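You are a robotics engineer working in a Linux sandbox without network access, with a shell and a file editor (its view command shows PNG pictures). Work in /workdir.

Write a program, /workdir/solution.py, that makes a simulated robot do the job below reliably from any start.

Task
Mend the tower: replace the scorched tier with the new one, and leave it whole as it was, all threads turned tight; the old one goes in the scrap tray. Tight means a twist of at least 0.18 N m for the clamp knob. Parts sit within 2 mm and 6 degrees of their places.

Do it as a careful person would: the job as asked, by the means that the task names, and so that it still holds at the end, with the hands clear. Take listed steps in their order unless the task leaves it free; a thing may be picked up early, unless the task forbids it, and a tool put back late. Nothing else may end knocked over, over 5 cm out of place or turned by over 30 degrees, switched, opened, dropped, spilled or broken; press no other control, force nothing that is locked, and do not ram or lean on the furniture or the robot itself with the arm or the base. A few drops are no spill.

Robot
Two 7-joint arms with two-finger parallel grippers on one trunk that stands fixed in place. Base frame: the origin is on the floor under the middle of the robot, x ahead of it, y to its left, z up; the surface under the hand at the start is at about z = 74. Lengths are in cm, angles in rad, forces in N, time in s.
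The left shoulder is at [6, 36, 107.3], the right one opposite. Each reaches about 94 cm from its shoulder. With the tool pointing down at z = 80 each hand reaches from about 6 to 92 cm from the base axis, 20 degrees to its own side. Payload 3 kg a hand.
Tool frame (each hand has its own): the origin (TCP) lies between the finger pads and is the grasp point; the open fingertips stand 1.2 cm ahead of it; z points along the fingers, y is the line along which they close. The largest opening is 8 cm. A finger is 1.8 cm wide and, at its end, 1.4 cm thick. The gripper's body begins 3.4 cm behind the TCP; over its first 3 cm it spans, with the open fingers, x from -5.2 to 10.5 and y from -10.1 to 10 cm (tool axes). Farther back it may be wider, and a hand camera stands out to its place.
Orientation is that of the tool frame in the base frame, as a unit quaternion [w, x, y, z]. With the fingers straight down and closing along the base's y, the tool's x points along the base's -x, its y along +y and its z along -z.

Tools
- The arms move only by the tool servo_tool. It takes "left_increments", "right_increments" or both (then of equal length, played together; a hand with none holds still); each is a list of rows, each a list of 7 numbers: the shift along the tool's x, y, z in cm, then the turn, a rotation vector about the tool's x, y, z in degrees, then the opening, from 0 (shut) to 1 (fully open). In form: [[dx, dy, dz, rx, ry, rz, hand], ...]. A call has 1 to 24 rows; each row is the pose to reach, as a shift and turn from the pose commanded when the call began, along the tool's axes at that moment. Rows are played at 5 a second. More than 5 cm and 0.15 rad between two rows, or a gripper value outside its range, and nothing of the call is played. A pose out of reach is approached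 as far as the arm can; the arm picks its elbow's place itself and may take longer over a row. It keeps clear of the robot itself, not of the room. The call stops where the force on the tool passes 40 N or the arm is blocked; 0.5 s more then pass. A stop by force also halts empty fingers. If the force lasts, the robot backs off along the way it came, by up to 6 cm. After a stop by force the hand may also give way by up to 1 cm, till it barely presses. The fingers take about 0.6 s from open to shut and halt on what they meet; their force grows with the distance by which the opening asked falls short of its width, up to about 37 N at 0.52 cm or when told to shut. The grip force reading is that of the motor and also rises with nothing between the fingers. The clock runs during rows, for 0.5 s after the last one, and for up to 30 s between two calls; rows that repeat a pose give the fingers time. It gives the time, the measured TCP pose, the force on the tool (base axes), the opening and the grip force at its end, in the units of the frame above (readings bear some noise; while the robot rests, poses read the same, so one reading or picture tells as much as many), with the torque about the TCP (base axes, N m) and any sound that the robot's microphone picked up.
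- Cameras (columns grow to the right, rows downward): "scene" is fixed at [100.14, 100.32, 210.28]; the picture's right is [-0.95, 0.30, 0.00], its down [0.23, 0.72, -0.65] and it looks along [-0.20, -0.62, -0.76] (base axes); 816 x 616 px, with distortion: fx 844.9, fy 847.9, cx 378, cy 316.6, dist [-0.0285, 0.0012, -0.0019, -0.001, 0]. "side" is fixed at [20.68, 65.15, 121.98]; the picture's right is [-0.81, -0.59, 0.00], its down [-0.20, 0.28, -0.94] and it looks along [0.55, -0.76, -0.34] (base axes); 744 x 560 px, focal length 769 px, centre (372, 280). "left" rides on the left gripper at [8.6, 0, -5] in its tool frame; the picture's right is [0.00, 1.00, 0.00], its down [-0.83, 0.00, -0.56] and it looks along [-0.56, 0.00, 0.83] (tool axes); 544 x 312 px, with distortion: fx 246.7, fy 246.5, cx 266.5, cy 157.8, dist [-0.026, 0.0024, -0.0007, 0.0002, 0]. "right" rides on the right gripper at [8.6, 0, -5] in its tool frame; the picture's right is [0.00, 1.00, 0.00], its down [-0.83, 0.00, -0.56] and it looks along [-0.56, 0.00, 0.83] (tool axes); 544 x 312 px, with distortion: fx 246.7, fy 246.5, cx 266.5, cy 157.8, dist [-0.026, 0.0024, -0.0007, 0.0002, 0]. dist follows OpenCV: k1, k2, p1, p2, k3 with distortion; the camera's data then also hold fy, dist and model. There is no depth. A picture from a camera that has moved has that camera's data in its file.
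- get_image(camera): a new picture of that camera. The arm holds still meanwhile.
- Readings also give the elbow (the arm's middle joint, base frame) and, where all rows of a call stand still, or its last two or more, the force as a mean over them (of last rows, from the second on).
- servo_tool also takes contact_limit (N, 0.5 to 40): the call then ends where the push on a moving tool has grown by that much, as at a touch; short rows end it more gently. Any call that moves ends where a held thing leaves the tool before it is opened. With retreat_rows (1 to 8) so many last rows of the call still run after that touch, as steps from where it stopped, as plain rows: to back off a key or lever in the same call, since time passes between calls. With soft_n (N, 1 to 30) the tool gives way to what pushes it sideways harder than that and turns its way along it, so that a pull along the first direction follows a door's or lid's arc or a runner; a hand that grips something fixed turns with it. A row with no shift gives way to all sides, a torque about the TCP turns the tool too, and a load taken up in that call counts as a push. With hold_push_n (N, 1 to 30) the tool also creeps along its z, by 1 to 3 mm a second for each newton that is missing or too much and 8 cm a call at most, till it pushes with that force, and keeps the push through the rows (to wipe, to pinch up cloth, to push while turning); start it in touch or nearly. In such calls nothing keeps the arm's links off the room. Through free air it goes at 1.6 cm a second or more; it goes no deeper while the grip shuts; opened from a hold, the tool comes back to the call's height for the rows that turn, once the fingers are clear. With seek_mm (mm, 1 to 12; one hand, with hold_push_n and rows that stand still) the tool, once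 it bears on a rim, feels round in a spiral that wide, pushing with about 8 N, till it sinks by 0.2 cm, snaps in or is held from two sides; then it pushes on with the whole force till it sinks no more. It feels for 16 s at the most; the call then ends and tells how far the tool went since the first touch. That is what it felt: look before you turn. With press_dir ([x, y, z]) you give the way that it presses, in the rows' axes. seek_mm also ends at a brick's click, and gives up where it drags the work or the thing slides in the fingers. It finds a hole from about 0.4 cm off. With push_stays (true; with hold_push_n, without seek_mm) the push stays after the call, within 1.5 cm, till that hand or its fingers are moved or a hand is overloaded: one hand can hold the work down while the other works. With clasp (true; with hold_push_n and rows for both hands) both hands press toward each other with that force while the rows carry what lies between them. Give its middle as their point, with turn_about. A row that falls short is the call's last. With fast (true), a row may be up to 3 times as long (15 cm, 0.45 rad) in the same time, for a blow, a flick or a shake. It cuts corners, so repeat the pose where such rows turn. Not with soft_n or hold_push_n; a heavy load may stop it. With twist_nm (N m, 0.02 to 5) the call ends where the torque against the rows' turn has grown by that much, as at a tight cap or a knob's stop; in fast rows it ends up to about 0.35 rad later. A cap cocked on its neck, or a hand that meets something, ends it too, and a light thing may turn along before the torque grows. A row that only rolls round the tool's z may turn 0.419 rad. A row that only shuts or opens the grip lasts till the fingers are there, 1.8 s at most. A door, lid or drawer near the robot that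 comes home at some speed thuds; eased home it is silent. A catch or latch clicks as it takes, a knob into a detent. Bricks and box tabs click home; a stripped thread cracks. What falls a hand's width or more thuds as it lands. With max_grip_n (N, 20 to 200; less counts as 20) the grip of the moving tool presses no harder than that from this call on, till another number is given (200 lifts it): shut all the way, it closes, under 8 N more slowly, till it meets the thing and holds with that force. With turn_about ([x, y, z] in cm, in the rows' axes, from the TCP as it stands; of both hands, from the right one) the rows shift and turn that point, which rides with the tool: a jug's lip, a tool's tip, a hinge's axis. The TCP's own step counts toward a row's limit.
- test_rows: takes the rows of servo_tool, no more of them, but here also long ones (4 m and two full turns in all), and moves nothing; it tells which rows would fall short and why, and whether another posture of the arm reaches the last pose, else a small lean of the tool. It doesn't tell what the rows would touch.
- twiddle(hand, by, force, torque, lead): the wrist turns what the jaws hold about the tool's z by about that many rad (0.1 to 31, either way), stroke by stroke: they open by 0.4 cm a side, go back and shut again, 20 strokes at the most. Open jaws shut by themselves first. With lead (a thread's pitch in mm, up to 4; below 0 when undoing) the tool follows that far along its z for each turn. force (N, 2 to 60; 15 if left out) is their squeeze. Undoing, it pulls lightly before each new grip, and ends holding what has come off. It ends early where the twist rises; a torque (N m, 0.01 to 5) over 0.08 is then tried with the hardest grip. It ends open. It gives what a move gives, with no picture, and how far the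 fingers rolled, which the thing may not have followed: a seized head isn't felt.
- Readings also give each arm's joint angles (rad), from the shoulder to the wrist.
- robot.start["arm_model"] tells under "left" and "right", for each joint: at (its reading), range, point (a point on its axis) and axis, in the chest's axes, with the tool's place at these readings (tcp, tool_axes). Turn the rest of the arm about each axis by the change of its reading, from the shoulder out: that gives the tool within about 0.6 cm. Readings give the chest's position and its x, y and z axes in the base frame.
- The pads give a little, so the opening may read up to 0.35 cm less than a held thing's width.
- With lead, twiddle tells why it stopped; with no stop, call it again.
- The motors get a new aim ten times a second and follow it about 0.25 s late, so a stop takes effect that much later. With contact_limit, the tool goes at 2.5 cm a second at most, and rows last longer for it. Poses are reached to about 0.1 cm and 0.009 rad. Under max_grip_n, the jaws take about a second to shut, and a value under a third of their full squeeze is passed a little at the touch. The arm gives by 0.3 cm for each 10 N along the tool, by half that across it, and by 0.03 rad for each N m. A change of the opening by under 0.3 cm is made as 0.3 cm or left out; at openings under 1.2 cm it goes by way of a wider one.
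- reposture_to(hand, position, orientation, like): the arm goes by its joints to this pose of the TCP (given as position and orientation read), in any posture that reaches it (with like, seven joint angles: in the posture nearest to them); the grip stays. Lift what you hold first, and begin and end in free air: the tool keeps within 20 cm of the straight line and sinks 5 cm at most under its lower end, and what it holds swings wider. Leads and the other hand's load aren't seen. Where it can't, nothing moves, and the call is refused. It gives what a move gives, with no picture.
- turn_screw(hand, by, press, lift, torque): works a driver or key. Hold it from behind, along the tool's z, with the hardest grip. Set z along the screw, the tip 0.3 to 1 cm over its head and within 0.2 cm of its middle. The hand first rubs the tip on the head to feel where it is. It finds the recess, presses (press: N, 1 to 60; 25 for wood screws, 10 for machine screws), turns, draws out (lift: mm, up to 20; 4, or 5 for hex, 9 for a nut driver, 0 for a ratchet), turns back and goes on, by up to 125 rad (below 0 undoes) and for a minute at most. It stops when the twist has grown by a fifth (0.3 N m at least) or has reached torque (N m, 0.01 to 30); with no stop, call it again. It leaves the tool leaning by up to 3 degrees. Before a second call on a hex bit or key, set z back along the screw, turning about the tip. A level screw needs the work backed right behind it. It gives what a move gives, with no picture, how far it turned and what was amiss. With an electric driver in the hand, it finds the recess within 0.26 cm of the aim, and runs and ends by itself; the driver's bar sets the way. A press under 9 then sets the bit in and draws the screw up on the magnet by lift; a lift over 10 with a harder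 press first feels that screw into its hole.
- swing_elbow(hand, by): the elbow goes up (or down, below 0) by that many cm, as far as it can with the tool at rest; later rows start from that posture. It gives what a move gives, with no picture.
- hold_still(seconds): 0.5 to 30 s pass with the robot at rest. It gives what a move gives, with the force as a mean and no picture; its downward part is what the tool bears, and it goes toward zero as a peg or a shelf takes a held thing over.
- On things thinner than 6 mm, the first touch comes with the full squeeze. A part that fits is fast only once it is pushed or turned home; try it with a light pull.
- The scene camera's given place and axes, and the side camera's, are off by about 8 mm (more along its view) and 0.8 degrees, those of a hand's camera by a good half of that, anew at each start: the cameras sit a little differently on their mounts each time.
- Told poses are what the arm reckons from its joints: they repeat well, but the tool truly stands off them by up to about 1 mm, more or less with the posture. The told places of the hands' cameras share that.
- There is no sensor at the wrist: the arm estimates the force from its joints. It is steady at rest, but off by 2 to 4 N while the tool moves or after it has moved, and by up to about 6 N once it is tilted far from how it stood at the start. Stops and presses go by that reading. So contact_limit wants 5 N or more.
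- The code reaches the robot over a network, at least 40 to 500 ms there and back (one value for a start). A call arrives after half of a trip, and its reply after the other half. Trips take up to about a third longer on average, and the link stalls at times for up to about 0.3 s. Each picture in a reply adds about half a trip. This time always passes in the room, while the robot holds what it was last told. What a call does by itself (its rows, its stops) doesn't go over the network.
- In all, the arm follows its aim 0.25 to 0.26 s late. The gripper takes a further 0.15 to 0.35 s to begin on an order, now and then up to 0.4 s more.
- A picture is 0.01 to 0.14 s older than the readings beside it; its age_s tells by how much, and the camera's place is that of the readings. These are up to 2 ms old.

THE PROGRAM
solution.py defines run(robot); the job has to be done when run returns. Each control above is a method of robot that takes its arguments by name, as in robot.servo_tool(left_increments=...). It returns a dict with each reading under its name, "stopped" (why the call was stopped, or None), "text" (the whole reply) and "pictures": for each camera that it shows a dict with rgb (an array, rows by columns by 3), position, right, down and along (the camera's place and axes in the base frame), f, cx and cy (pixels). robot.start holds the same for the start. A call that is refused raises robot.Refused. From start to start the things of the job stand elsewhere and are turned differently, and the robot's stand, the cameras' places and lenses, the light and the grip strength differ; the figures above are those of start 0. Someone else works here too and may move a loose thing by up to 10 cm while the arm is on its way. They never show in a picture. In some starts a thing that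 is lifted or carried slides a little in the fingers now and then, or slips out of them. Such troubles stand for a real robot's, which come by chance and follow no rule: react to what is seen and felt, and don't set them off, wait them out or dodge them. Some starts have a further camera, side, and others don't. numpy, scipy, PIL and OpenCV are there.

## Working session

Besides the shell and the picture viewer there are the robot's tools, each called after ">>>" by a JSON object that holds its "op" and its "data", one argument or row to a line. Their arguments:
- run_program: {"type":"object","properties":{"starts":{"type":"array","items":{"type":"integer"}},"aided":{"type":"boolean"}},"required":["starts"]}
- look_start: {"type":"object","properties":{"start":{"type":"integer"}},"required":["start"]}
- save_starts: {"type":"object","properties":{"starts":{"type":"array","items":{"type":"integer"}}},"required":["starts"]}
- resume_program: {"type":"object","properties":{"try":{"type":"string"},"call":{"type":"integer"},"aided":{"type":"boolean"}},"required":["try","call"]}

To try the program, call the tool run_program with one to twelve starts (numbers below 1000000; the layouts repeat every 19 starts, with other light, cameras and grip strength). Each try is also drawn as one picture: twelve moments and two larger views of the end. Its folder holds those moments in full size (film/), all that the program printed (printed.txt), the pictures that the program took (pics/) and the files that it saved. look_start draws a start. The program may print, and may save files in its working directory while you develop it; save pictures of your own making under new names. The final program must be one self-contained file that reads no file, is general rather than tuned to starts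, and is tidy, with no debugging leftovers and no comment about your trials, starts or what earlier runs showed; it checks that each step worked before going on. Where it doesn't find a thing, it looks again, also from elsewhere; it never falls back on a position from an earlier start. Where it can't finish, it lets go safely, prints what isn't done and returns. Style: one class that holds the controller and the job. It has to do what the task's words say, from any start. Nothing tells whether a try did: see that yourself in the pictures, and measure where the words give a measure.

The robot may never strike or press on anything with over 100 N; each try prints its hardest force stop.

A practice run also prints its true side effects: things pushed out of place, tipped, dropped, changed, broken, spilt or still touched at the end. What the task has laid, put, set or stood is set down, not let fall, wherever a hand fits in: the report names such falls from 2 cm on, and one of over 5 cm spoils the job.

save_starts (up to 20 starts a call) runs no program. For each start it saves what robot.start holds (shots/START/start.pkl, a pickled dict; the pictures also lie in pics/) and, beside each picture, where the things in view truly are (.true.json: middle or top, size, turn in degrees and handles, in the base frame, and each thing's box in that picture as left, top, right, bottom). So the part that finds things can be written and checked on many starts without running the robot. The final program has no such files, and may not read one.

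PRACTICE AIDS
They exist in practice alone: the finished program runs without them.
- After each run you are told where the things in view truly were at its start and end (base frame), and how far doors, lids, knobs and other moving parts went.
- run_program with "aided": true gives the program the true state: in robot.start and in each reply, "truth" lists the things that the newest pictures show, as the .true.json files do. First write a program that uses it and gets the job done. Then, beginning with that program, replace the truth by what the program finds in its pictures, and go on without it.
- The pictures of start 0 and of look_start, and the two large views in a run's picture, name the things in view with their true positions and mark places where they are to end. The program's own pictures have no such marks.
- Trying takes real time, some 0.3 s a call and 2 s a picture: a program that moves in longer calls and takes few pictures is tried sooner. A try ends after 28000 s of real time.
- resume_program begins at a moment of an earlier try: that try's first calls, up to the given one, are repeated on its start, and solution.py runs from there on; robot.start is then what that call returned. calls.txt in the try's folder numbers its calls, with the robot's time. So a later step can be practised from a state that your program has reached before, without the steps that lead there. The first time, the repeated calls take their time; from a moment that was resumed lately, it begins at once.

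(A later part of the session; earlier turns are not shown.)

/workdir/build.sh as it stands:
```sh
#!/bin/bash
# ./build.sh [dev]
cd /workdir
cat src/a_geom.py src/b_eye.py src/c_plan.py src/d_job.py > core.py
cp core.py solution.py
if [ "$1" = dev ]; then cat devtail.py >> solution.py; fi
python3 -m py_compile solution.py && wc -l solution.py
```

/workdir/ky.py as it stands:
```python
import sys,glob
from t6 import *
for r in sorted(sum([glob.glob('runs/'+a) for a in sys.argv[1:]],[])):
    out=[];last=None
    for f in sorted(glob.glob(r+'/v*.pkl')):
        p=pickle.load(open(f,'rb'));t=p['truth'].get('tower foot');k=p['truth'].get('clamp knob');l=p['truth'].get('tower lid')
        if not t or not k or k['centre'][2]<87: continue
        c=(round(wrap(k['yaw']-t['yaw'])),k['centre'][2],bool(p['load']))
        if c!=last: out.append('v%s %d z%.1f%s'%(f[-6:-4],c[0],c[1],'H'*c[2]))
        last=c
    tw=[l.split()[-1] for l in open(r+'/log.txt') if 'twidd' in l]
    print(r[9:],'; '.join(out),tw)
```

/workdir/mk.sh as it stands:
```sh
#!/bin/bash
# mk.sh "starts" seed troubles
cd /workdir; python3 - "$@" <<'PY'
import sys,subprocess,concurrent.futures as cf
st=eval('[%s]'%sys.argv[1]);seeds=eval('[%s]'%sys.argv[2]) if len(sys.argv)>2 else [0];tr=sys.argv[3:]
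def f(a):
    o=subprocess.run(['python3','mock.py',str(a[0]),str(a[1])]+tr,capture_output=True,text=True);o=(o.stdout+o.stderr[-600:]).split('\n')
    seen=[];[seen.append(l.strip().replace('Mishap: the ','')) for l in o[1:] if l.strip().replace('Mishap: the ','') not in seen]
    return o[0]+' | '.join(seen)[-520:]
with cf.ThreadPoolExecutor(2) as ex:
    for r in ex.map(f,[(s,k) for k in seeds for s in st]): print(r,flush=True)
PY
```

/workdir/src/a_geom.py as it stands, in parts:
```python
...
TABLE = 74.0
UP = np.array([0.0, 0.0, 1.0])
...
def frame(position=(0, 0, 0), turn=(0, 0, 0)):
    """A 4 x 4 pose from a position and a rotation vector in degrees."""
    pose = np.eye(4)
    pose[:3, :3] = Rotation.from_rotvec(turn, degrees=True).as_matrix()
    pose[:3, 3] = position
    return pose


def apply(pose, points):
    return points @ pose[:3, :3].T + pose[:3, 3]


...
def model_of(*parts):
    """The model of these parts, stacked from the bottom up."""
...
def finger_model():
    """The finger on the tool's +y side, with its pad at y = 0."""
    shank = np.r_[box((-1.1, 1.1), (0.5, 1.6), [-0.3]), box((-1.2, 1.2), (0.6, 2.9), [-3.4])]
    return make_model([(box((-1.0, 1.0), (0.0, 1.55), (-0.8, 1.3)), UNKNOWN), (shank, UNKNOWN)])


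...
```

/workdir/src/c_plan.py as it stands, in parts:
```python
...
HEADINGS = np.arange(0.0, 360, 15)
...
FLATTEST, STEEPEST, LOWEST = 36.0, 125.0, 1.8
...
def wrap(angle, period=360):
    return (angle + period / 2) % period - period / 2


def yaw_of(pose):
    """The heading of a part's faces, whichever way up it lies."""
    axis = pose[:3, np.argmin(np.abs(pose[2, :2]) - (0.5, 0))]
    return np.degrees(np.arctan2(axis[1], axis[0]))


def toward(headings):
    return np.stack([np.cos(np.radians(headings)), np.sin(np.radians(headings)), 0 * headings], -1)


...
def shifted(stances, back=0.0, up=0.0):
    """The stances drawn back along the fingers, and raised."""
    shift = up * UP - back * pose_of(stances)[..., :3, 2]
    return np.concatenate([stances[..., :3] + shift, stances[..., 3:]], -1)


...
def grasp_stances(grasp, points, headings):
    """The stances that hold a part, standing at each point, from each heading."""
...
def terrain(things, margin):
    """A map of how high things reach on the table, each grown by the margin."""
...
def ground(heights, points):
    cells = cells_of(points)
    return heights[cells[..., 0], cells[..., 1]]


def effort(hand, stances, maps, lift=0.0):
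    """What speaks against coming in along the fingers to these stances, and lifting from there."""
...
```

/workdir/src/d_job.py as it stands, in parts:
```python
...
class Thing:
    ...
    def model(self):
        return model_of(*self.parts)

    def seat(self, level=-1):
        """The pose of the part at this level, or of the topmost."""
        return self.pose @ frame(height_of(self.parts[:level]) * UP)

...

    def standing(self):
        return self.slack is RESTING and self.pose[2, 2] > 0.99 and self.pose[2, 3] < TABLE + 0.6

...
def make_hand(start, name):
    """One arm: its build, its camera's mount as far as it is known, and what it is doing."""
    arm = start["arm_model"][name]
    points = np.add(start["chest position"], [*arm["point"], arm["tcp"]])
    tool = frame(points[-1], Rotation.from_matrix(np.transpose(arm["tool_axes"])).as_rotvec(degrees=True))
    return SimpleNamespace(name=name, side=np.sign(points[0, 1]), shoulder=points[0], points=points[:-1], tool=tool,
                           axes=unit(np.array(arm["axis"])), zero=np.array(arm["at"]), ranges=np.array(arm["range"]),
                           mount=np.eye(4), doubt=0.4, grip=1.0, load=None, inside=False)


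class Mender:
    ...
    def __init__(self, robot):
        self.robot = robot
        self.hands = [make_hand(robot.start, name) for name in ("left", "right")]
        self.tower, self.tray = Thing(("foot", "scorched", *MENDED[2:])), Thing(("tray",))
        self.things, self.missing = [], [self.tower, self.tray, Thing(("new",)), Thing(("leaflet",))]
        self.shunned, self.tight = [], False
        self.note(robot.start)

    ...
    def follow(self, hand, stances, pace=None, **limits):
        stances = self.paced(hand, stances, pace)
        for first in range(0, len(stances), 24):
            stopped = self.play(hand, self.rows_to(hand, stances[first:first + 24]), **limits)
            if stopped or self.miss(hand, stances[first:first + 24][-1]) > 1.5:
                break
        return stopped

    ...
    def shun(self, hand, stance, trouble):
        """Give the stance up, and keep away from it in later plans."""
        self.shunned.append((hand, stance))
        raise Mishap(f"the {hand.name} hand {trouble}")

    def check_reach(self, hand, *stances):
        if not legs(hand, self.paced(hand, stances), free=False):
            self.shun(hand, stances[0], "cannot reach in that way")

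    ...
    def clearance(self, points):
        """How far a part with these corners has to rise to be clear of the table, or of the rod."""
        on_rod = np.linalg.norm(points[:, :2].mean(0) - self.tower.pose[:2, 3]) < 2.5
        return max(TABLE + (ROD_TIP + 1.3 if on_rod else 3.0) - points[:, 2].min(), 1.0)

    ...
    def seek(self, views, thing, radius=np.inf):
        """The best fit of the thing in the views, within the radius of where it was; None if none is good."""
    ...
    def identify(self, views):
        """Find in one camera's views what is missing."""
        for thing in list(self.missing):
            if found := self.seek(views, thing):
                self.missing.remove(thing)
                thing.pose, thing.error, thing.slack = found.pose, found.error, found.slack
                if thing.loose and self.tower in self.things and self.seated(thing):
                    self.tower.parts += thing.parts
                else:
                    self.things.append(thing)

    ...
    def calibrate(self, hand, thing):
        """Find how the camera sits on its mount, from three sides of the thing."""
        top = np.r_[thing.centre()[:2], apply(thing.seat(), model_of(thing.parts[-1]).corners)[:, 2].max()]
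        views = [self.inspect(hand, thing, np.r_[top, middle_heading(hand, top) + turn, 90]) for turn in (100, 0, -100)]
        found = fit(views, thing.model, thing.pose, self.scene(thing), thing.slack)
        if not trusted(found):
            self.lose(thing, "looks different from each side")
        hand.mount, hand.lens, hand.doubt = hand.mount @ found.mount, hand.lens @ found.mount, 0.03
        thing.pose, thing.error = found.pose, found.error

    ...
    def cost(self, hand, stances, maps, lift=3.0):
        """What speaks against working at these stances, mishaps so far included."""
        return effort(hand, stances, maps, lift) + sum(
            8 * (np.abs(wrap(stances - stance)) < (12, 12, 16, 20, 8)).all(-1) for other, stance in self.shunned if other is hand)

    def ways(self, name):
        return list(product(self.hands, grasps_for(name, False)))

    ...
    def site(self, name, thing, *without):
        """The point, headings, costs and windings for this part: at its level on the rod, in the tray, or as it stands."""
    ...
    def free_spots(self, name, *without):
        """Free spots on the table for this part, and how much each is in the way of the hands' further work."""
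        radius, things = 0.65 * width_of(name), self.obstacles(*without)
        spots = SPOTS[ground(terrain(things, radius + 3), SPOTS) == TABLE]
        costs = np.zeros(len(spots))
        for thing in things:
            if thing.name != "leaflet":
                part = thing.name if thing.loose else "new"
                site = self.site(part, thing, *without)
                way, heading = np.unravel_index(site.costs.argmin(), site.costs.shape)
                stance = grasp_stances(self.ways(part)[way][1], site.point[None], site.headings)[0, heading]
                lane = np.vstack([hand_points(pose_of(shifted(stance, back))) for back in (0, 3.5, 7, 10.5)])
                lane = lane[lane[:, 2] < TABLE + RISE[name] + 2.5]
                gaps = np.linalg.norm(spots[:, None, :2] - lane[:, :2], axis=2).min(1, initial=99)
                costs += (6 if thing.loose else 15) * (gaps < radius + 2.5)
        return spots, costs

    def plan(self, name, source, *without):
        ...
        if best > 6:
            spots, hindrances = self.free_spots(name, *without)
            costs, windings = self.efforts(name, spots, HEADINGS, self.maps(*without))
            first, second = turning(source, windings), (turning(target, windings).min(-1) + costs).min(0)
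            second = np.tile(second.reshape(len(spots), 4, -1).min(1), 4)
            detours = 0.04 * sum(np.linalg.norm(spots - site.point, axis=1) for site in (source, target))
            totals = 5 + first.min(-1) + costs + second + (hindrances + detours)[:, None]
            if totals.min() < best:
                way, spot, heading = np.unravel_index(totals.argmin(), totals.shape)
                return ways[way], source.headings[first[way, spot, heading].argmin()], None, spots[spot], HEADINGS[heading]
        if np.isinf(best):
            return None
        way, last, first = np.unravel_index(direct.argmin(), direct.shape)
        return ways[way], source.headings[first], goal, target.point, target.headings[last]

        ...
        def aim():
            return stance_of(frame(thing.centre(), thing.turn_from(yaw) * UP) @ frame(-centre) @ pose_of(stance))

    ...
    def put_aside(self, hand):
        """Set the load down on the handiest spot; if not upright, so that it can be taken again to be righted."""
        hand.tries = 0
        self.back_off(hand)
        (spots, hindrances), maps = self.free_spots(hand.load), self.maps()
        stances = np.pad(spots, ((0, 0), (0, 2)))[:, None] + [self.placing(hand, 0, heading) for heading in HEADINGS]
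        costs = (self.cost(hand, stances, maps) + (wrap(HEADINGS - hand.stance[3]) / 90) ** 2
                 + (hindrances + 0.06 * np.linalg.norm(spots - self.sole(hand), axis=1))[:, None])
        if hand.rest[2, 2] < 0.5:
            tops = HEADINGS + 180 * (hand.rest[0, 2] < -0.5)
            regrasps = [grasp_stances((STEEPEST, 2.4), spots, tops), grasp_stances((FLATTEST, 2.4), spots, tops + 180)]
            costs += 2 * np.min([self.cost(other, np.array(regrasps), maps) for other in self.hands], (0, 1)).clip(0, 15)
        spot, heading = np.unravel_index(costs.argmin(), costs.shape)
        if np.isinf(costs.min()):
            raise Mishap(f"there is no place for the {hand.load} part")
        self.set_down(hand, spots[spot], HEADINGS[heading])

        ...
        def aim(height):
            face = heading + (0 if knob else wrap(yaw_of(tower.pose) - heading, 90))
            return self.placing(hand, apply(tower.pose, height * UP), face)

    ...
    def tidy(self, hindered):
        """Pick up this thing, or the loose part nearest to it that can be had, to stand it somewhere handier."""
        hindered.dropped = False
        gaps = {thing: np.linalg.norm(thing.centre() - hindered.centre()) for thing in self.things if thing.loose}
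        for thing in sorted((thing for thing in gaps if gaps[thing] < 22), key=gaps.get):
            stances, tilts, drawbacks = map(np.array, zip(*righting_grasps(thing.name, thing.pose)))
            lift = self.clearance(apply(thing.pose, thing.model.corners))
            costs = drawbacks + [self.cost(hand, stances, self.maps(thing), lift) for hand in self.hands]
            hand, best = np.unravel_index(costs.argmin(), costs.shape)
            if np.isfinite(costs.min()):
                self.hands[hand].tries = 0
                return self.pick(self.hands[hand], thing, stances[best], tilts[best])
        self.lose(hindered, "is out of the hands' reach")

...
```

>>> {"op": "run_program", "data": {
  "starts": [55,56,57,58,61,64,65,66,69,70,72,73],
  "aided": true
}}

```text
start 55: the program ran to its end; ended at 631 s after 289 calls; force stops 0; side effects: none; picture: runs/025_start55/film.png
truly, at the start (base frame, cm): tower foot middle [67.9, 4.8, 81.0], turned -18.0 degrees; new tier middle [53.8, -6.1, 76.0], turned 161.0 degrees; socket tier middle [67.9, 4.8, 81.6], turned -18.0 degrees; charger tier middle [67.9, 4.8, 84.6], turned -18.0 degrees; tower lid middle [67.9, 4.8, 86.2], turned -18.0 degrees; clamp knob middle [67.9, 4.8, 88.1], turned -18.0 degrees; scorched tier middle [67.9, 4.8, 78.0], turned -18.0 degrees; scrap tray top [79.5, -26.0, 74.4], turned -90.0 degrees; scrap tray middle [79.5, -26.0, 75.2], turned -90.0 degrees
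truly, at the end (base frame, cm): tower foot middle [67.9, 4.4, 81.0], turned -23.0 degrees; new tier middle [67.9, 4.4, 78.0], turned 157.0 degrees; socket tier middle [67.9, 4.4, 81.6], turned -23.0 degrees; charger tier middle [67.8, 4.4, 84.6], turned -23.0 degrees; tower lid middle [67.9, 4.4, 86.2], turned -23.0 degrees; clamp knob middle [67.9, 4.4, 88.1], turned 39.0 degrees; scorched tier middle [79.4, -26.1, 76.4], turned 0.0 degrees; scrap tray top [79.5, -26.0, 74.4], turned -90.0 degrees
Mishap: the charger part slipped out of the right hand.
The tower is mended.
robot 631 s, real 1214 s, calls 289

start 56: the program ran to its end; ended at 593 s after 293 calls; force stops 0; side effects: none; picture: runs/025_start56/film.png
truly, at the start (base frame, cm): tower foot middle [65.2, 3.6, 81.0], turned -151.0 degrees; new tier middle [77.5, -21.3, 76.0], turned -98.0 degrees; socket tier middle [65.2, 3.6, 81.6], turned -151.0 degrees; charger tier middle [65.2, 3.6, 84.6], turned -151.0 degrees; tower lid middle [65.2, 3.6, 86.2], turned -151.0 degrees; clamp knob middle [65.2, 3.6, 88.1], turned -151.0 degrees; scorched tier middle [65.2, 3.6, 78.0], turned -151.0 degrees; scrap tray top [83.8, -6.0, 74.4], turned 177.0 degrees; thin pin middle [72.0, 51.0, 77.7], turned -90.0 degrees
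truly, at the end (base frame, cm): tower foot middle [65.2, 3.5, 81.0], turned -151.0 degrees; new tier middle [65.2, 3.4, 78.0], turned -151.0 degrees; socket tier middle [65.2, 3.4, 81.6], turned -151.0 degrees; charger tier middle [65.2, 3.4, 84.6], turned -151.0 degrees; tower lid middle [65.2, 3.4, 86.2], turned -151.0 degrees; clamp knob middle [65.2, 3.5, 88.1], turned -92.0 degrees; scorched tier middle [83.6, -6.2, 76.4], turned 132.0 degrees; scrap tray top [83.8, -6.0, 74.4], turned 177.0 degrees
The tower is mended.
robot 593 s, real 1111 s, calls 293

start 57: the program ran to its end; ended at 615 s after 288 calls; force stops 0; side effects: none; picture: runs/025_start57/film.png
truly, at the start (base frame, cm): tower foot middle [65.0, -0.9, 81.0], turned -110.0 degrees; new tier middle [65.5, -17.1, 76.0], turned 8.0 degrees; socket tier middle [65.0, -0.9, 81.6], turned -110.0 degrees; charger tier middle [65.0, -0.9, 84.6], turned -110.0 degrees; tower lid middle [65.0, -0.9, 86.2], turned -110.0 degrees; clamp knob middle [65.0, -0.9, 88.1], turned -110.0 degrees; scorched tier middle [65.0, -0.9, 78.0], turned -110.0 degrees; scrap tray top [79.5, -26.0, 74.4], turned -90.0 degrees; tower leaflet middle [88.6, 8.9, 87.3], turned -96.0 degrees; thin pin middle [67.0, 51.0, 77.7], turned -90.0 degrees; thin pin middle [67.0, 54.0, 77.7], turned -90.0 degrees; clamp ring middle [78.5, 48.8, 75.0], turned -90.0 degrees; thick earth pin middle [67.0, 57.0, 77.7], turned -90.0 degrees; cable seal middle [78.5, 54.0, 75.3], turned -90.0 degrees; pin holder middle [67.0, 57.0, 75.4], turned -90.0 degrees
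truly, at the end (base frame, cm): tower foot middle [64.7, -0.7, 81.0], turned -114.0 degrees; new tier middle [64.7, -0.7, 78.0], turned 65.0 degrees; socket tier middle [64.8, -0.7, 81.6], turned -115.0 degrees; charger tier middle [64.7, -0.7, 84.6], turned -115.0 degrees; tower lid middle [64.6, -0.7, 86.2], turned -115.0 degrees; clamp knob middle [64.7, -0.7, 88.1], turned -67.0 degrees; scorched tier middle [79.6, -26.0, 76.4], turned 180.0 degrees; scrap tray top [79.5, -26.0, 74.4], turned -90.0 degrees
The tower is mended.
robot 614 s, real 1115 s, calls 288

start 58: the program ran to its end; ended at 654 s after 287 calls; force stops 0; side effects: none; picture: runs/025_start58/film.png
truly, at the start (base frame, cm): tower foot middle [67.6, 8.6, 81.0], turned -92.0 degrees; new tier middle [79.7, 0.1, 76.0], turned 109.0 degrees; socket tier middle [67.6, 8.6, 81.6], turned -92.0 degrees; charger tier middle [67.6, 8.6, 84.6], turned -92.0 degrees; tower lid middle [67.6, 8.6, 86.2], turned -92.0 degrees; clamp knob middle [67.6, 8.6, 88.1], turned -92.0 degrees; scorched tier middle [67.6, 8.6, 78.0], turned -92.0 degrees; scrap tray top [73.5, -18.2, 74.4], turned -21.0 degrees; scrap tray middle [73.5, -18.2, 75.2], turned -21.0 degrees; thin pin middle [67.0, 56.0, 77.7], turned -90.0 degrees; thin pin middle [67.0, 59.0, 77.7], turned -90.0 degrees; thick earth pin middle [67.0, 62.0, 77.7], turned -90.0 degrees
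truly, at the end (base frame, cm): tower foot middle [67.9, 8.9, 81.0], turned -95.0 degrees; new tier middle [67.9, 8.9, 78.0], turned 85.0 degrees; socket tier middle [67.9, 8.9, 81.6], turned -94.0 degrees; charger tier middle [67.9, 8.9, 84.6], turned -94.0 degrees; tower lid middle [67.9, 8.9, 86.2], turned -94.0 degrees; clamp knob middle [67.9, 8.9, 88.1], turned -14.0 degrees; scorched tier middle [73.6, -18.2, 76.4], turned -111.0 degrees; scrap tray top [73.5, -18.2, 74.4], turned -21.0 degrees
The tower is mended.
robot 654 s, real 1288 s, calls 287

start 61: the program ran to its end; ended at 540 s after 266 calls; force stops 0; side effects: none; picture: runs/025_start61/film.png
truly, at the start (base frame, cm): tower foot middle [69.7, 9.9, 81.0], turned -157.0 degrees; new tier middle [74.9, -2.7, 76.0], turned -80.0 degrees; socket tier middle [69.7, 9.9, 81.6], turned -157.0 degrees; charger tier middle [69.7, 9.9, 84.6], turned -157.0 degrees; tower lid middle [69.7, 9.9, 86.2], turned -157.0 degrees; clamp knob middle [69.7, 9.9, 88.1], turned -157.0 degrees; scorched tier middle [69.7, 9.9, 78.0], turned -157.0 degrees; scrap tray top [79.5, -21.0, 74.4], turned -90.0 degrees; scrap tray middle [79.5, -21.0, 75.2], turned -90.0 degrees; thin pin middle [67.0, 56.0, 77.7], turned -90.0 degrees; thin pin middle [67.0, 59.0, 77.7], turned -90.0 degrees
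truly, at the end (base frame, cm): tower foot middle [69.8, 10.2, 81.0], turned -157.0 degrees; new tier middle [69.8, 10.2, 78.0], turned -68.0 degrees; socket tier middle [69.8, 10.2, 81.6], turned -158.0 degrees; charger tier middle [69.8, 10.2, 84.6], turned -158.0 degrees; tower lid middle [69.8, 10.2, 86.2], turned -157.0 degrees; clamp knob middle [69.8, 10.2, 88.1], turned -96.0 degrees; scorched tier middle [79.5, -20.9, 76.4], turned 180.0 degrees; scrap tray top [79.5, -21.0, 74.4], turned -90.0 degrees
The tower is mended.
robot 540 s, real 1043 s, calls 266

start 64: the program ran to its end; ended at 627 s after 276 calls; force stops 0; side effects: none; picture: runs/025_start64/film.png
truly, at the start (base frame, cm): tower foot middle [66.2, 12.4, 81.0], turned -168.0 degrees; new tier middle [69.2, -17.7, 76.0], turned 173.0 degrees; socket tier middle [66.2, 12.4, 81.6], turned -168.0 degrees; charger tier middle [66.2, 12.4, 84.6], turned -168.0 degrees; tower lid middle [66.2, 12.4, 86.2], turned -168.0 degrees; clamp knob middle [66.2, 12.4, 88.1], turned -168.0 degrees; scorched tier middle [66.2, 12.4, 78.0], turned -168.0 degrees; scrap tray top [81.8, -11.9, 74.4], turned 83.0 degrees; thin pin middle [72.0, 56.0, 77.7], turned -90.0 degrees; scrap tray middle [81.8, -11.9, 75.2], turned 83.0 degrees; thin pin middle [72.0, 59.0, 77.7], turned -90.0 degrees; thick earth pin middle [72.0, 62.0, 77.7], turned -90.0 degrees; thin pin middle [72.0, 65.0, 77.7], turned -90.0 degrees; pin holder middle [72.0, 62.0, 75.4], turned -90.0 degrees; clamp ring middle [83.5, 53.8, 75.0], turned -90.0 degrees; thin pin middle [72.0, 68.0, 77.7], turned -90.0 degrees
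truly, at the end (base frame, cm): tower foot middle [66.2, 12.3, 81.0], turned -167.0 degrees; new tier middle [66.3, 12.3, 78.0], turned -167.0 degrees; socket tier middle [66.3, 12.2, 81.6], turned -168.0 degrees; charger tier middle [66.3, 12.2, 84.6], turned -168.0 degrees; tower lid middle [66.3, 12.2, 86.2], turned -168.0 degrees; clamp knob middle [66.2, 12.3, 88.1], turned -117.0 degrees; scorched tier middle [81.8, -11.9, 76.4], turned -97.0 degrees; scrap tray top [81.8, -11.9, 74.4], turned 83.0 degrees
The tower is mended.
robot 626 s, real 1151 s, calls 276

start 65: the program ran to its end; ended at 615 s after 281 calls; force stops 0; side effects: none; picture: runs/025_start65/film.png
truly, at the start (base frame, cm): tower foot middle [64.8, 20.1, 81.0], turned -94.0 degrees; new tier middle [64.0, -4.8, 76.0], turned -19.0 degrees; socket tier middle [64.8, 20.1, 81.6], turned -94.0 degrees; charger tier middle [64.8, 20.1, 84.6], turned -94.0 degrees; tower lid middle [64.8, 20.1, 86.2], turned -94.0 degrees; clamp knob middle [64.8, 20.1, 88.1], turned -94.0 degrees; scorched tier middle [64.8, 20.1, 78.0], turned -94.0 degrees; scrap tray top [79.5, -16.0, 74.4], turned -90.0 degrees; thin pin middle [67.0, 61.0, 77.7], turned -90.0 degrees; thin pin middle [67.0, 64.0, 77.7], turned -90.0 degrees; scrap tray middle [79.5, -16.0, 75.2], turned -90.0 degrees
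truly, at the end (base frame, cm): tower foot middle [64.7, 20.3, 81.0], turned -98.0 degrees; new tier middle [64.7, 20.3, 78.0], turned -7.0 degrees; socket tier middle [64.7, 20.3, 81.6], turned -97.0 degrees; charger tier middle [64.7, 20.4, 84.6], turned -96.0 degrees; tower lid middle [64.7, 20.3, 86.2], turned -96.0 degrees; clamp knob middle [64.7, 20.3, 88.1], turned -40.0 degrees; scorched tier middle [79.5, -15.9, 76.4], turned -89.0 degrees; scrap tray top [79.5, -16.0, 74.4], turned -90.0 degrees
Mishap: the lid part has been moved.
Mishap: the lid part has been moved.
The tower is mended.
robot 615 s, real 1172 s, calls 281

start 66: the program ran to its end; ended at 585 s after 291 calls; force stops 0; side effects: none; picture: runs/025_start66/film.png
truly, at the start (base frame, cm): tower foot middle [57.7, 13.4, 81.0], turned -129.0 degrees; new tier middle [43.0, 2.7, 76.0], turned 171.0 degrees; socket tier middle [57.7, 13.4, 81.6], turned -129.0 degrees; charger tier middle [57.7, 13.4, 84.6], turned -129.0 degrees; tower lid middle [57.7, 13.4, 86.2], turned -129.0 degrees; clamp knob middle [57.7, 13.4, 88.1], turned -129.0 degrees; scorched tier middle [57.7, 13.4, 78.0], turned -129.0 degrees; scrap tray top [65.0, -13.5, 74.4], turned -130.0 degrees; scrap tray middle [65.0, -13.5, 75.2], turned -130.0 degrees; tower leaflet middle [89.3, 19.4, 87.3], turned -89.0 degrees; thin pin middle [57.0, 61.0, 77.7], turned -90.0 degrees; clamp ring middle [68.5, 58.8, 75.0], turned -90.0 degrees; thin pin middle [57.0, 64.0, 77.7], turned -90.0 degrees
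truly, at the end (base frame, cm): tower foot middle [57.5, 13.4, 81.0], turned -120.0 degrees; new tier middle [57.5, 13.4, 78.0], turned 150.0 degrees; socket tier middle [57.4, 13.4, 81.6], turned -121.0 degrees; charger tier middle [57.4, 13.4, 84.6], turned -121.0 degrees; tower lid middle [57.5, 13.4, 86.2], turned -120.0 degrees; clamp knob middle [57.5, 13.4, 88.1], turned -72.0 degrees; scorched tier middle [65.1, -13.6, 76.4], turned -130.0 degrees; scrap tray top [65.0, -13.5, 74.4], turned -130.0 degrees
Mishap: the socket part has been moved.
The tower is mended.
robot 585 s, real 1100 s, calls 291

start 69: the program ran to its end; ended at 556 s after 268 calls; force stops 0; side effects: none; picture: runs/025_start69/film.png
truly, at the start (base frame, cm): tower foot middle [74.7, 14.0, 81.0], turned -101.0 degrees; new tier middle [57.2, 0.5, 76.0], turned -101.0 degrees; socket tier middle [74.7, 14.0, 81.6], turned -101.0 degrees; charger tier middle [74.7, 14.0, 84.6], turned -101.0 degrees; tower lid middle [74.7, 14.0, 86.2], turned -101.0 degrees; clamp knob middle [74.7, 14.0, 88.1], turned -101.0 degrees; scorched tier middle [74.7, 14.0, 78.0], turned -101.0 degrees; scrap tray top [82.0, -5.8, 74.4], turned 2.0 degrees; scrap tray middle [82.0, -5.8, 75.2], turned 2.0 degrees; thin pin middle [72.0, 56.0, 77.7], turned -90.0 degrees
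truly, at the end (base frame, cm): tower foot middle [74.6, 14.0, 81.0], turned -102.0 degrees; new tier middle [74.5, 14.0, 78.0], turned -102.0 degrees; socket tier middle [74.5, 13.9, 81.6], turned -102.0 degrees; charger tier middle [74.6, 13.9, 84.6], turned -101.0 degrees; tower lid middle [74.6, 13.9, 86.2], turned -102.0 degrees; clamp knob middle [74.6, 14.0, 88.1], turned -30.0 degrees; scorched tier middle [81.9, -5.7, 76.4], turned 168.0 degrees; scrap tray top [82.0, -5.8, 74.4], turned 2.0 degrees
The tower is mended.
robot 556 s, real 1043 s, calls 268

start 70: the program ran to its end; ended at 530 s after 269 calls; force stops 0; side effects: none; picture: runs/025_start70/film.png
truly, at the start (base frame, cm): tower foot middle [82.1, 12.8, 81.0], turned -5.0 degrees; new tier middle [67.3, 9.3, 76.0], turned -107.0 degrees; socket tier middle [82.1, 12.8, 81.6], turned -5.0 degrees; charger tier middle [82.1, 12.8, 84.6], turned -5.0 degrees; tower lid middle [82.1, 12.8, 86.2], turned -5.0 degrees; clamp knob middle [82.1, 12.8, 88.1], turned -5.0 degrees; scorched tier middle [82.1, 12.8, 78.0], turned -5.0 degrees; scrap tray top [63.0, -6.5, 74.4], turned 159.0 degrees; scrap tray middle [63.0, -6.5, 75.2], turned 159.0 degrees; thin pin middle [72.0, 61.0, 77.7], turned -90.0 degrees
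truly, at the end (base frame, cm): tower foot middle [82.2, 13.0, 81.0], turned -3.0 degrees; new tier middle [82.2, 13.0, 78.0], turned -93.0 degrees; socket tier middle [82.3, 13.0, 81.6], turned -3.0 degrees; charger tier middle [82.3, 13.0, 84.6], turned -3.0 degrees; tower lid middle [82.3, 13.0, 86.2], turned -3.0 degrees; clamp knob middle [82.2, 13.0, 88.1], turned 53.0 degrees; scorched tier middle [63.1, -6.5, 76.4], turned -21.0 degrees; scrap tray top [63.0, -6.5, 74.4], turned 159.0 degrees
The tower is mended.
robot 530 s, real 999 s, calls 269

start 72: the program ran to its end; ended at 608 s after 278 calls; force stops 0; side effects: none; picture: runs/025_start72/film.png
truly, at the start (base frame, cm): tower foot middle [69.6, 17.2, 81.0], turned -50.0 degrees; new tier middle [63.0, 4.0, 76.0], turned 84.0 degrees; socket tier middle [69.6, 17.2, 81.6], turned -50.0 degrees; charger tier middle [69.6, 17.2, 84.6], turned -50.0 degrees; tower lid middle [69.6, 17.2, 86.2], turned -50.0 degrees; clamp knob middle [69.6, 17.2, 88.1], turned -50.0 degrees; scorched tier middle [69.6, 17.2, 78.0], turned -50.0 degrees; scrap tray top [74.5, -16.0, 74.4], turned -90.0 degrees; scrap tray middle [74.5, -16.0, 75.2], turned -90.0 degrees
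truly, at the end (base frame, cm): tower foot middle [69.8, 17.3, 81.0], turned -51.0 degrees; new tier middle [69.8, 17.3, 78.0], turned 39.0 degrees; socket tier middle [69.8, 17.2, 81.6], turned -51.0 degrees; charger tier middle [69.8, 17.2, 84.6], turned -51.0 degrees; tower lid middle [69.8, 17.2, 86.2], turned -51.0 degrees; clamp knob middle [69.8, 17.3, 88.1], turned 10.0 degrees; scorched tier middle [74.6, -15.9, 76.4], turned -89.0 degrees; scrap tray top [74.5, -16.0, 74.4], turned -90.0 degrees
The tower is mended.
robot 608 s, real 1183 s, calls 278

start 73: the program ran to its end; ended at 605 s after 305 calls; force stops 0; side effects: none; picture: runs/025_start73/film.png
truly, at the start (base frame, cm): tower foot middle [72.1, 7.2, 81.0], turned -56.0 degrees; new tier middle [65.2, -15.4, 76.0], turned 15.0 degrees; socket tier middle [72.1, 7.2, 81.6], turned -56.0 degrees; charger tier middle [72.1, 7.2, 84.6], turned -56.0 degrees; tower lid middle [72.1, 7.2, 86.2], turned -56.0 degrees; clamp knob middle [72.1, 7.2, 88.1], turned -56.0 degrees; scorched tier middle [72.1, 7.2, 78.0], turned -56.0 degrees; scrap tray top [79.5, -21.0, 74.4], turned -90.0 degrees; thin pin middle [67.0, 56.0, 77.7], turned -90.0 degrees; thin pin middle [67.0, 59.0, 77.7], turned -90.0 degrees; clamp ring middle [78.5, 53.8, 75.0], turned -90.0 degrees
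truly, at the end (base frame, cm): tower foot middle [72.4, 7.1, 81.0], turned -59.0 degrees; new tier middle [72.5, 7.1, 78.0], turned 30.0 degrees; socket tier middle [72.5, 7.1, 81.6], turned -60.0 degrees; charger tier middle [72.5, 7.0, 84.6], turned -60.0 degrees; tower lid middle [72.5, 7.1, 86.2], turned -59.0 degrees; clamp knob middle [72.4, 7.1, 88.1], turned -14.0 degrees; scorched tier middle [79.4, -21.1, 76.4], turned -90.0 degrees; scrap tray top [79.5, -21.0, 74.4], turned -90.0 degrees
Mishap: the socket part slipped out of the left hand.
Mishap: the new part has been moved.
Mishap: the new part has been moved.
The tower is mended.
robot 605 s, real 1169 s, calls 305
```

```bash
cd /workdir; python3 ky.py '025*'
```

```text
start55 v01 0 z88.1; v08 102 z90.6H; v73 128 z99.2H; v74 128 z91.2H; v75 127 z88.7; v79 62 z88.1 ['7.383', '0.017']
start56 v01 0 z88.1; v10 102 z90.5H; v69 137 z99.4H; v70 137 z91.2H; v71 134 z88.7; v75 59 z88.1 ['3.176', '0.017']
start57 v01 0 z88.1; v08 115 z90.5H; v67 108 z99.2H; v68 109 z91.2H; v69 108 z88.7; v73 47 z88.1 ['2.897', '0.035']
start58 v01 0 z88.1; v08 109 z90.6H; v67 154 z99.1H; v68 154 z91.3H; v69 154 z88.7; v73 81 z88.1 ['7.994', '3.578', '0.297']
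start61 v01 0 z88.1; v08 109 z90.6H; v67 123 z99.1H; v68 123 z91.3H; v69 123 z88.7; v73 61 z88.1 ['7.383', '0.017']
start64 v01 0 z88.1; v08 109 z90.6H; v67 118 z99.2H; v68 118 z91.2H; v69 118 z88.7; v73 50 z88.1 ['2.758', '0.035']
start65 v01 0 z88.1; v08 115 z90.6H; v70 121 z99.1H; v71 121 z91.4H; v72 121 z88.7; v76 58 z88.1 ['7.994', '3.56', '0.035']
start66 v01 0 z88.1; v09 94 z90.5H; v70 108 z99.3H; v71 108 z91.2H; v72 108 z88.7; v76 48 z88.1 ['2.845', '0.035']
start69 v01 0 z88.1; v09 109 z90.4H; v69 133 z99.2H; v70 133 z91.2H; v71 134 z88.7; v75 72 z88.1 ['2.897', '0.017']
start70 v01 0 z88.1; v09 108 z90.6H; v68 116 z90.8H; v69 117 z91.2H; v70 117 z88.7; v74 56 z88.1 ['2.793', '0.035']
start72 v01 0 z88.1; v08 106 z90.5H; v67 128 z99.2H; v68 128 z91.3H; v69 128 z88.7; v73 61 z88.1 ['2.775', '0.017']
start73 v01 0 z88.1; v08 103 z90.6H; v74 118 z99.3H; v75 118 z91.2H; v76 118 z88.7; v80 45 z88.1 ['2.897', '0.017']
```

View /workdir/runs/025_start57/film.png

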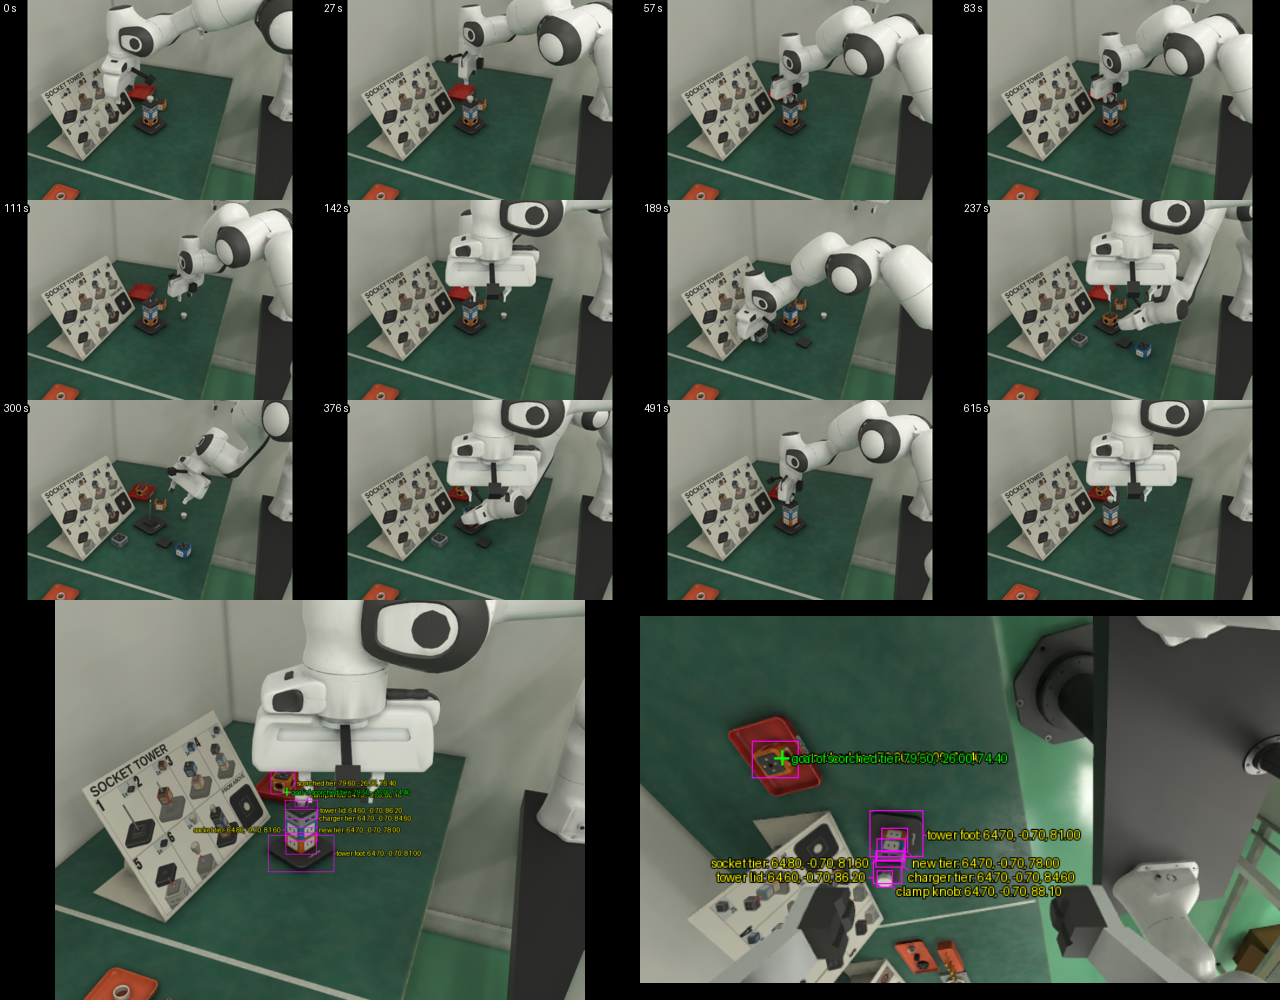

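View /workdir/start0/pics/000_side.png

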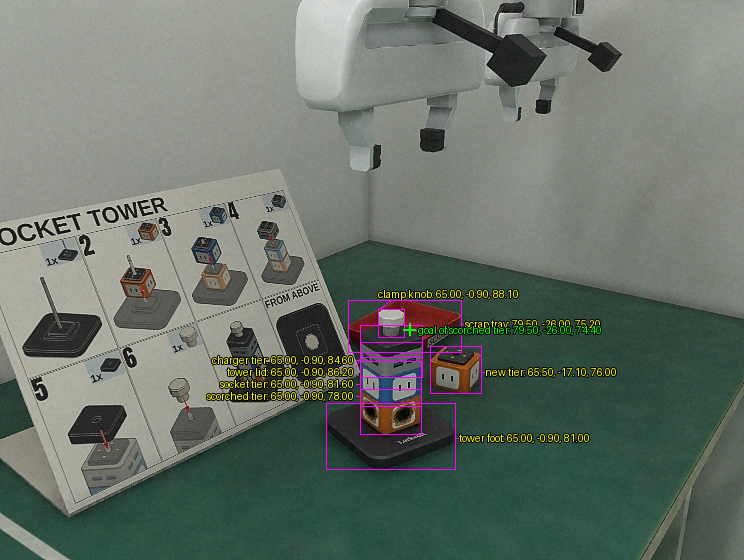

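```bash
cd /workdir; awk 'length>120 {print FILENAME":"FNR": "length": "$0}' src/*.py; python3 -m pyflakes core.py 2>&1 | head; grep -A3 -B12 "MISHAP" runs/025_start65/log.txt | grep -E "look|MISHAP|TRUTH|pick" | cut -c1-250
```

```text
src/d_job.py:211: 121:         fingers = [(finger_model(), pose @ frame(turn=turn * UP) @ frame((0, hand.opening / 2, 0))) for turn in (0, 180)]
src/d_job.py:252: 126:         places = places[ground(terrain([other for other in self.things if other.name == "leaflet" and other is not thing], 0),
src/d_job.py:280: 125:         return corners[:, 2].min() > TABLE - 0.6 and np.mean(corners[:, 2] > ground(terrain(others, 0), corners) - 0.9) > 0.7
src/d_job.py:396: 130:             8 * (np.abs(wrap(stances - stance)) < (12, 12, 16, 20, 8)).all(-1) for other, stance in self.shunned if other is hand)
src/d_job.py:414: 123:         """The point, headings, costs and windings for this part: at its level on the rod, in the tray, or as it stands."""
src/d_job.py:419: 123:             extra = 4 * np.abs(toward(HEADINGS)[:, 0]) + [[0 if grasp[0] > 60 else np.inf] for _, grasp in self.ways(name)]
src/d_job.py:465: 123:                 return ways[way], source.headings[first[way, spot, heading].argmin()], None, spots[spot], HEADINGS[heading]
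src/d_job.py:486: 128:         self.check_reach(hand, aim(), shifted(aim(), up=self.clearance(apply(thing.seat(), model_of(thing.parts[-1]).corners))))
src/d_job.py:562: 121:             costs += 2 * np.min([self.cost(other, np.array(regrasps), maps) for other in self.hands], (0, 1)).clip(0, 15)
src/d_job.py:625: 125:                 if not self.follow(hand, [shifted(stance, up=0.7)], pace=0.1, contact_limit=7) and hand.force[2] > force - 8:
python3.13: No module named pyflakes
  403   look v057 [ 65.  20.  96. 176.  90.] | foot [ 0.03  0.04 -0.01] y1 n334 s0.93 e0.14*; tray [-0.07 -0.09 -0.08] y-1 n94 s0.96 e0.33; knob [0.31 0.17 0.  ] y9 n42 s0.95 e0.22; lid [-0.06  0.15  0.05] y0 n104 s0.93 e0.20*; scor [ 0.02 -0.11  0.0
  403  pick lid left [70.04  6.25 75.5  75.19 90.  ] tilt 0
  409   look v058 [70.  6. 86. 75. 90.] | foot [ 0.03  0.04 -0.01] y1 n38 s0.84 e0.16; tray [-0.07 -0.09 -0.08] y-1 n75 s0.95 e0.26; lid [-0.1   0.06  0.05] y-0 n88 s0.85 e0.15*
  411    TRUTH tower lid [69.8, 5.7, 74.7] -> [67.0, 2.0, 74.7] -99.0 1 hands None None
  411   look v059 [70.  6. 80. 75. 90.] | foot [ 0.03  0.04 -0.01] y1 n21 s1.00 e0.18; tray [-0.07 -0.09 -0.08] y-1 n15 s0.80 e0.71; lid [ 0.52  0.81 -0.05] y-2 n99 s0.98 e0.14*
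  411 MISHAP the lid part has been moved
  413    TRUTH tower lid [67.0, 2.0, 74.7] -> [64.3, -1.5, 74.6] -94.0 0 hands [70.02, 6.19, 90.53] [41.97, -33.07, 121.94]
  413  pick lid left [ 67.52   2.81  75.5  349.34  90.  ] tilt 0
  419   look v060 [ 68.   3.  86. -11.  90.] | foot [ 0.03  0.04 -0.01] y1 n276 s0.57 e0.19; lid [-0.02  0.09  0.05] y-0 n82 s0.93 e0.16*
  419 MISHAP the lid part has been moved
  419  pick lid left [ 64.28  -1.41  75.5  355.7   90.  ] tilt 0
```

```bash
cd /workdir; python3 - <<'E'
p='src/d_job.py';s=open(p).read()
def rep(a,b):
    global s
    assert s.count(a)==1,a
    s=s.replace(a,b)
rep('''        fingers = [(finger_model(), pose @ frame(turn=turn * UP) @ frame((0, hand.opening / 2, 0))) for turn in (0, 180)]
''','''        pad = frame((0, hand.opening / 2, 0))
        fingers = [(finger_model(), pose @ frame(turn=turn * UP) @ pad) for turn in (0, 180)]
''')
rep('''        places = places[ground(terrain([other for other in self.things if other.name == "leaflet" and other is not thing], 0),
                               places) == TABLE]
''','''        leaflets = [other for other in self.things if other.name == "leaflet" and other is not thing]
        places = places[ground(terrain(leaflets, 0), places) == TABLE]
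''')
rep('''        return corners[:, 2].min() > TABLE - 0.6 and np.mean(corners[:, 2] > ground(terrain(others, 0), corners) - 0.9) > 0.7
''','''        free = corners[:, 2] > ground(terrain(others, 0), corners) - 0.9
        return corners[:, 2].min() > TABLE - 0.6 and free.mean() > 0.7
''')
rep('''        return effort(hand, stances, maps, lift) + sum(
            8 * (np.abs(wrap(stances - stance)) < (12, 12, 16, 20, 8)).all(-1) for other, stance in self.shunned if other is hand)
''','''        mishaps = sum((np.abs(wrap(stances - stance)) < (12, 12, 16, 20, 8)).all(-1) for stance in hand.shunned)
        return effort(hand, stances, maps, lift) + 8 * mishaps
''')
rep('''        self.shunned.append((hand, stance))
        raise Mishap''','''        hand.shunned.append(stance)
        raise Mishap''')
rep('''        self.shunned.append((hand, stance))
        self.lose''','''        hand.shunned.append(stance)
        self.lose''')
rep("        self.shunned, self.tight = [], False\n","        self.tight = False\n")
rep("mount=np.eye(4), doubt=0.4, grip=1.0, load=None, inside=False)","mount=np.eye(4), doubt=0.4, grip=1.0, load=None, inside=False, shunned=[])")
rep('''"""The point, headings, costs and windings for this part: at its level on the rod, in the tray, or as it stands."""''',
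    '''"""The point, headings, costs and windings for this part on the rod, in the tray, or as it stands."""''')
rep('''            extra = 4 * np.abs(toward(HEADINGS)[:, 0]) + [[0 if grasp[0] > 60 else np.inf] for _, grasp in self.ways(name)]
''','''            from_above = [[0 if pitch > 60 else np.inf] for _, (pitch, _) in self.ways(name)]
            extra = 4 * np.abs(toward(HEADINGS)[:, 0]) + from_above
''')
rep('''                way, spot, heading = np.unravel_index(totals.argmin(), totals.shape)
                return ways[way], source.headings[first[way, spot, heading].argmin()], None, spots[spot], HEADINGS[heading]
''','''                way, spot, last = cheapest(totals)
                return ways[way], source.headings[first[way, spot, last].argmin()], None, spots[spot], HEADINGS[last]
''')
s=s.replace("np.unravel_index(site.costs.argmin(), site.costs.shape)","cheapest(site.costs)").replace("np.unravel_index(direct.argmin(), direct.shape)","cheapest(direct)").replace("np.unravel_index(costs.argmin(), costs.shape)","cheapest(costs)")
rep('''        self.check_reach(hand, aim(), shifted(aim(), up=self.clearance(apply(thing.seat(), model_of(thing.parts[-1]).corners))))
''','''        self.check_reach(hand, aim(), shifted(aim(), up=self.clearance(thing.corners())))
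''')
rep('''    def standing(self):''','''    def corners(self):
        """The corners of the topmost part."""
        return apply(self.seat(), model_of(self.parts[-1]).corners)

    def standing(self):''')
rep("apply(thing.seat(), model_of(thing.parts[-1]).corners)[:, 2].max()]","thing.corners()[:, 2].max()]")
rep("lift = self.clearance(apply(thing.pose, thing.model.corners))","lift = self.clearance(thing.corners())")
rep('''            regrasps = [grasp_stances((STEEPEST, 2.4), spots, tops), grasp_stances((FLATTEST, 2.4), spots, tops + 180)]
            costs += 2 * np.min([self.cost(other, np.array(regrasps), maps) for other in self.hands], (0, 1)).clip(0, 15)
''','''            regrasps = [grasp_stances((STEEPEST, 2.4), spots, tops), grasp_stances((FLATTEST, 2.4), spots, tops + 180)]
            later = [self.cost(other, stances, maps) for other, stances in product(self.hands, regrasps)]
            costs += 2 * np.min(later, axis=0).clip(0, 15)
''')
rep('''                if not self.follow(hand, [shifted(stance, up=0.7)], pace=0.1, contact_limit=7) and hand.force[2] > force - 8:
                    return
''','''                stopped = self.follow(hand, [shifted(stance, up=0.7)], pace=0.1, contact_limit=7)
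                if not stopped and hand.force[2] > force - 8:
                    return
''')
rep('''        for thing in list(self.missing):
            if found := self.seek(views, thing):
''','''        for thing in list(self.missing):
            if views and (found := self.seek(views, thing)):
''')
open(p,'w').write(s)
p='src/c_plan.py';s=open(p).read()
rep('''def yaw_of(pose):''','''def cheapest(costs):
    return np.unravel_index(costs.argmin(), costs.shape)


def yaw_of(pose):''')
open(p,'w').write(s)
E
./build.sh dev; awk 'length>120 {print FILENAME":"FNR": "length": "$0}' src/*.py
(./mk.sh "*range(19)" "2,3" jmsdt > mk_c.txt 2>&1 &) ; sleep 570; cat mk_c.txt | cut -c1-20,400-
```

```text
1688 solution.py
0 2 OK  [(8, '(moved
1 2 OK  [(122, '(sli
2 2 OK  [(108, '(sli
3 2 OK  [(1, '(moved
4 2 FAIL [(189, '(moreal 240 s, calls 356
5 2 OK  [(158, '(sli
6 2 OK  [(154, '(sli
7 2 FAIL [(100, '(slnd(np.degrees(np.arccos(min(1,T[2,2]))))) for k,T in s.P.items()] | ~~~~~^^^^^^^^^^^^^^^^^^^^^^^^^^^^^^^^^^^^^^ | ValueError: cannot convert float NaN to integer |  | robot 267 s, real 63 s, calls 143 | /workdir/mock.py:52: RuntimeWarning: invalid value encountered in arccos
8 2 OK  [(117, '(sli90 | 
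```

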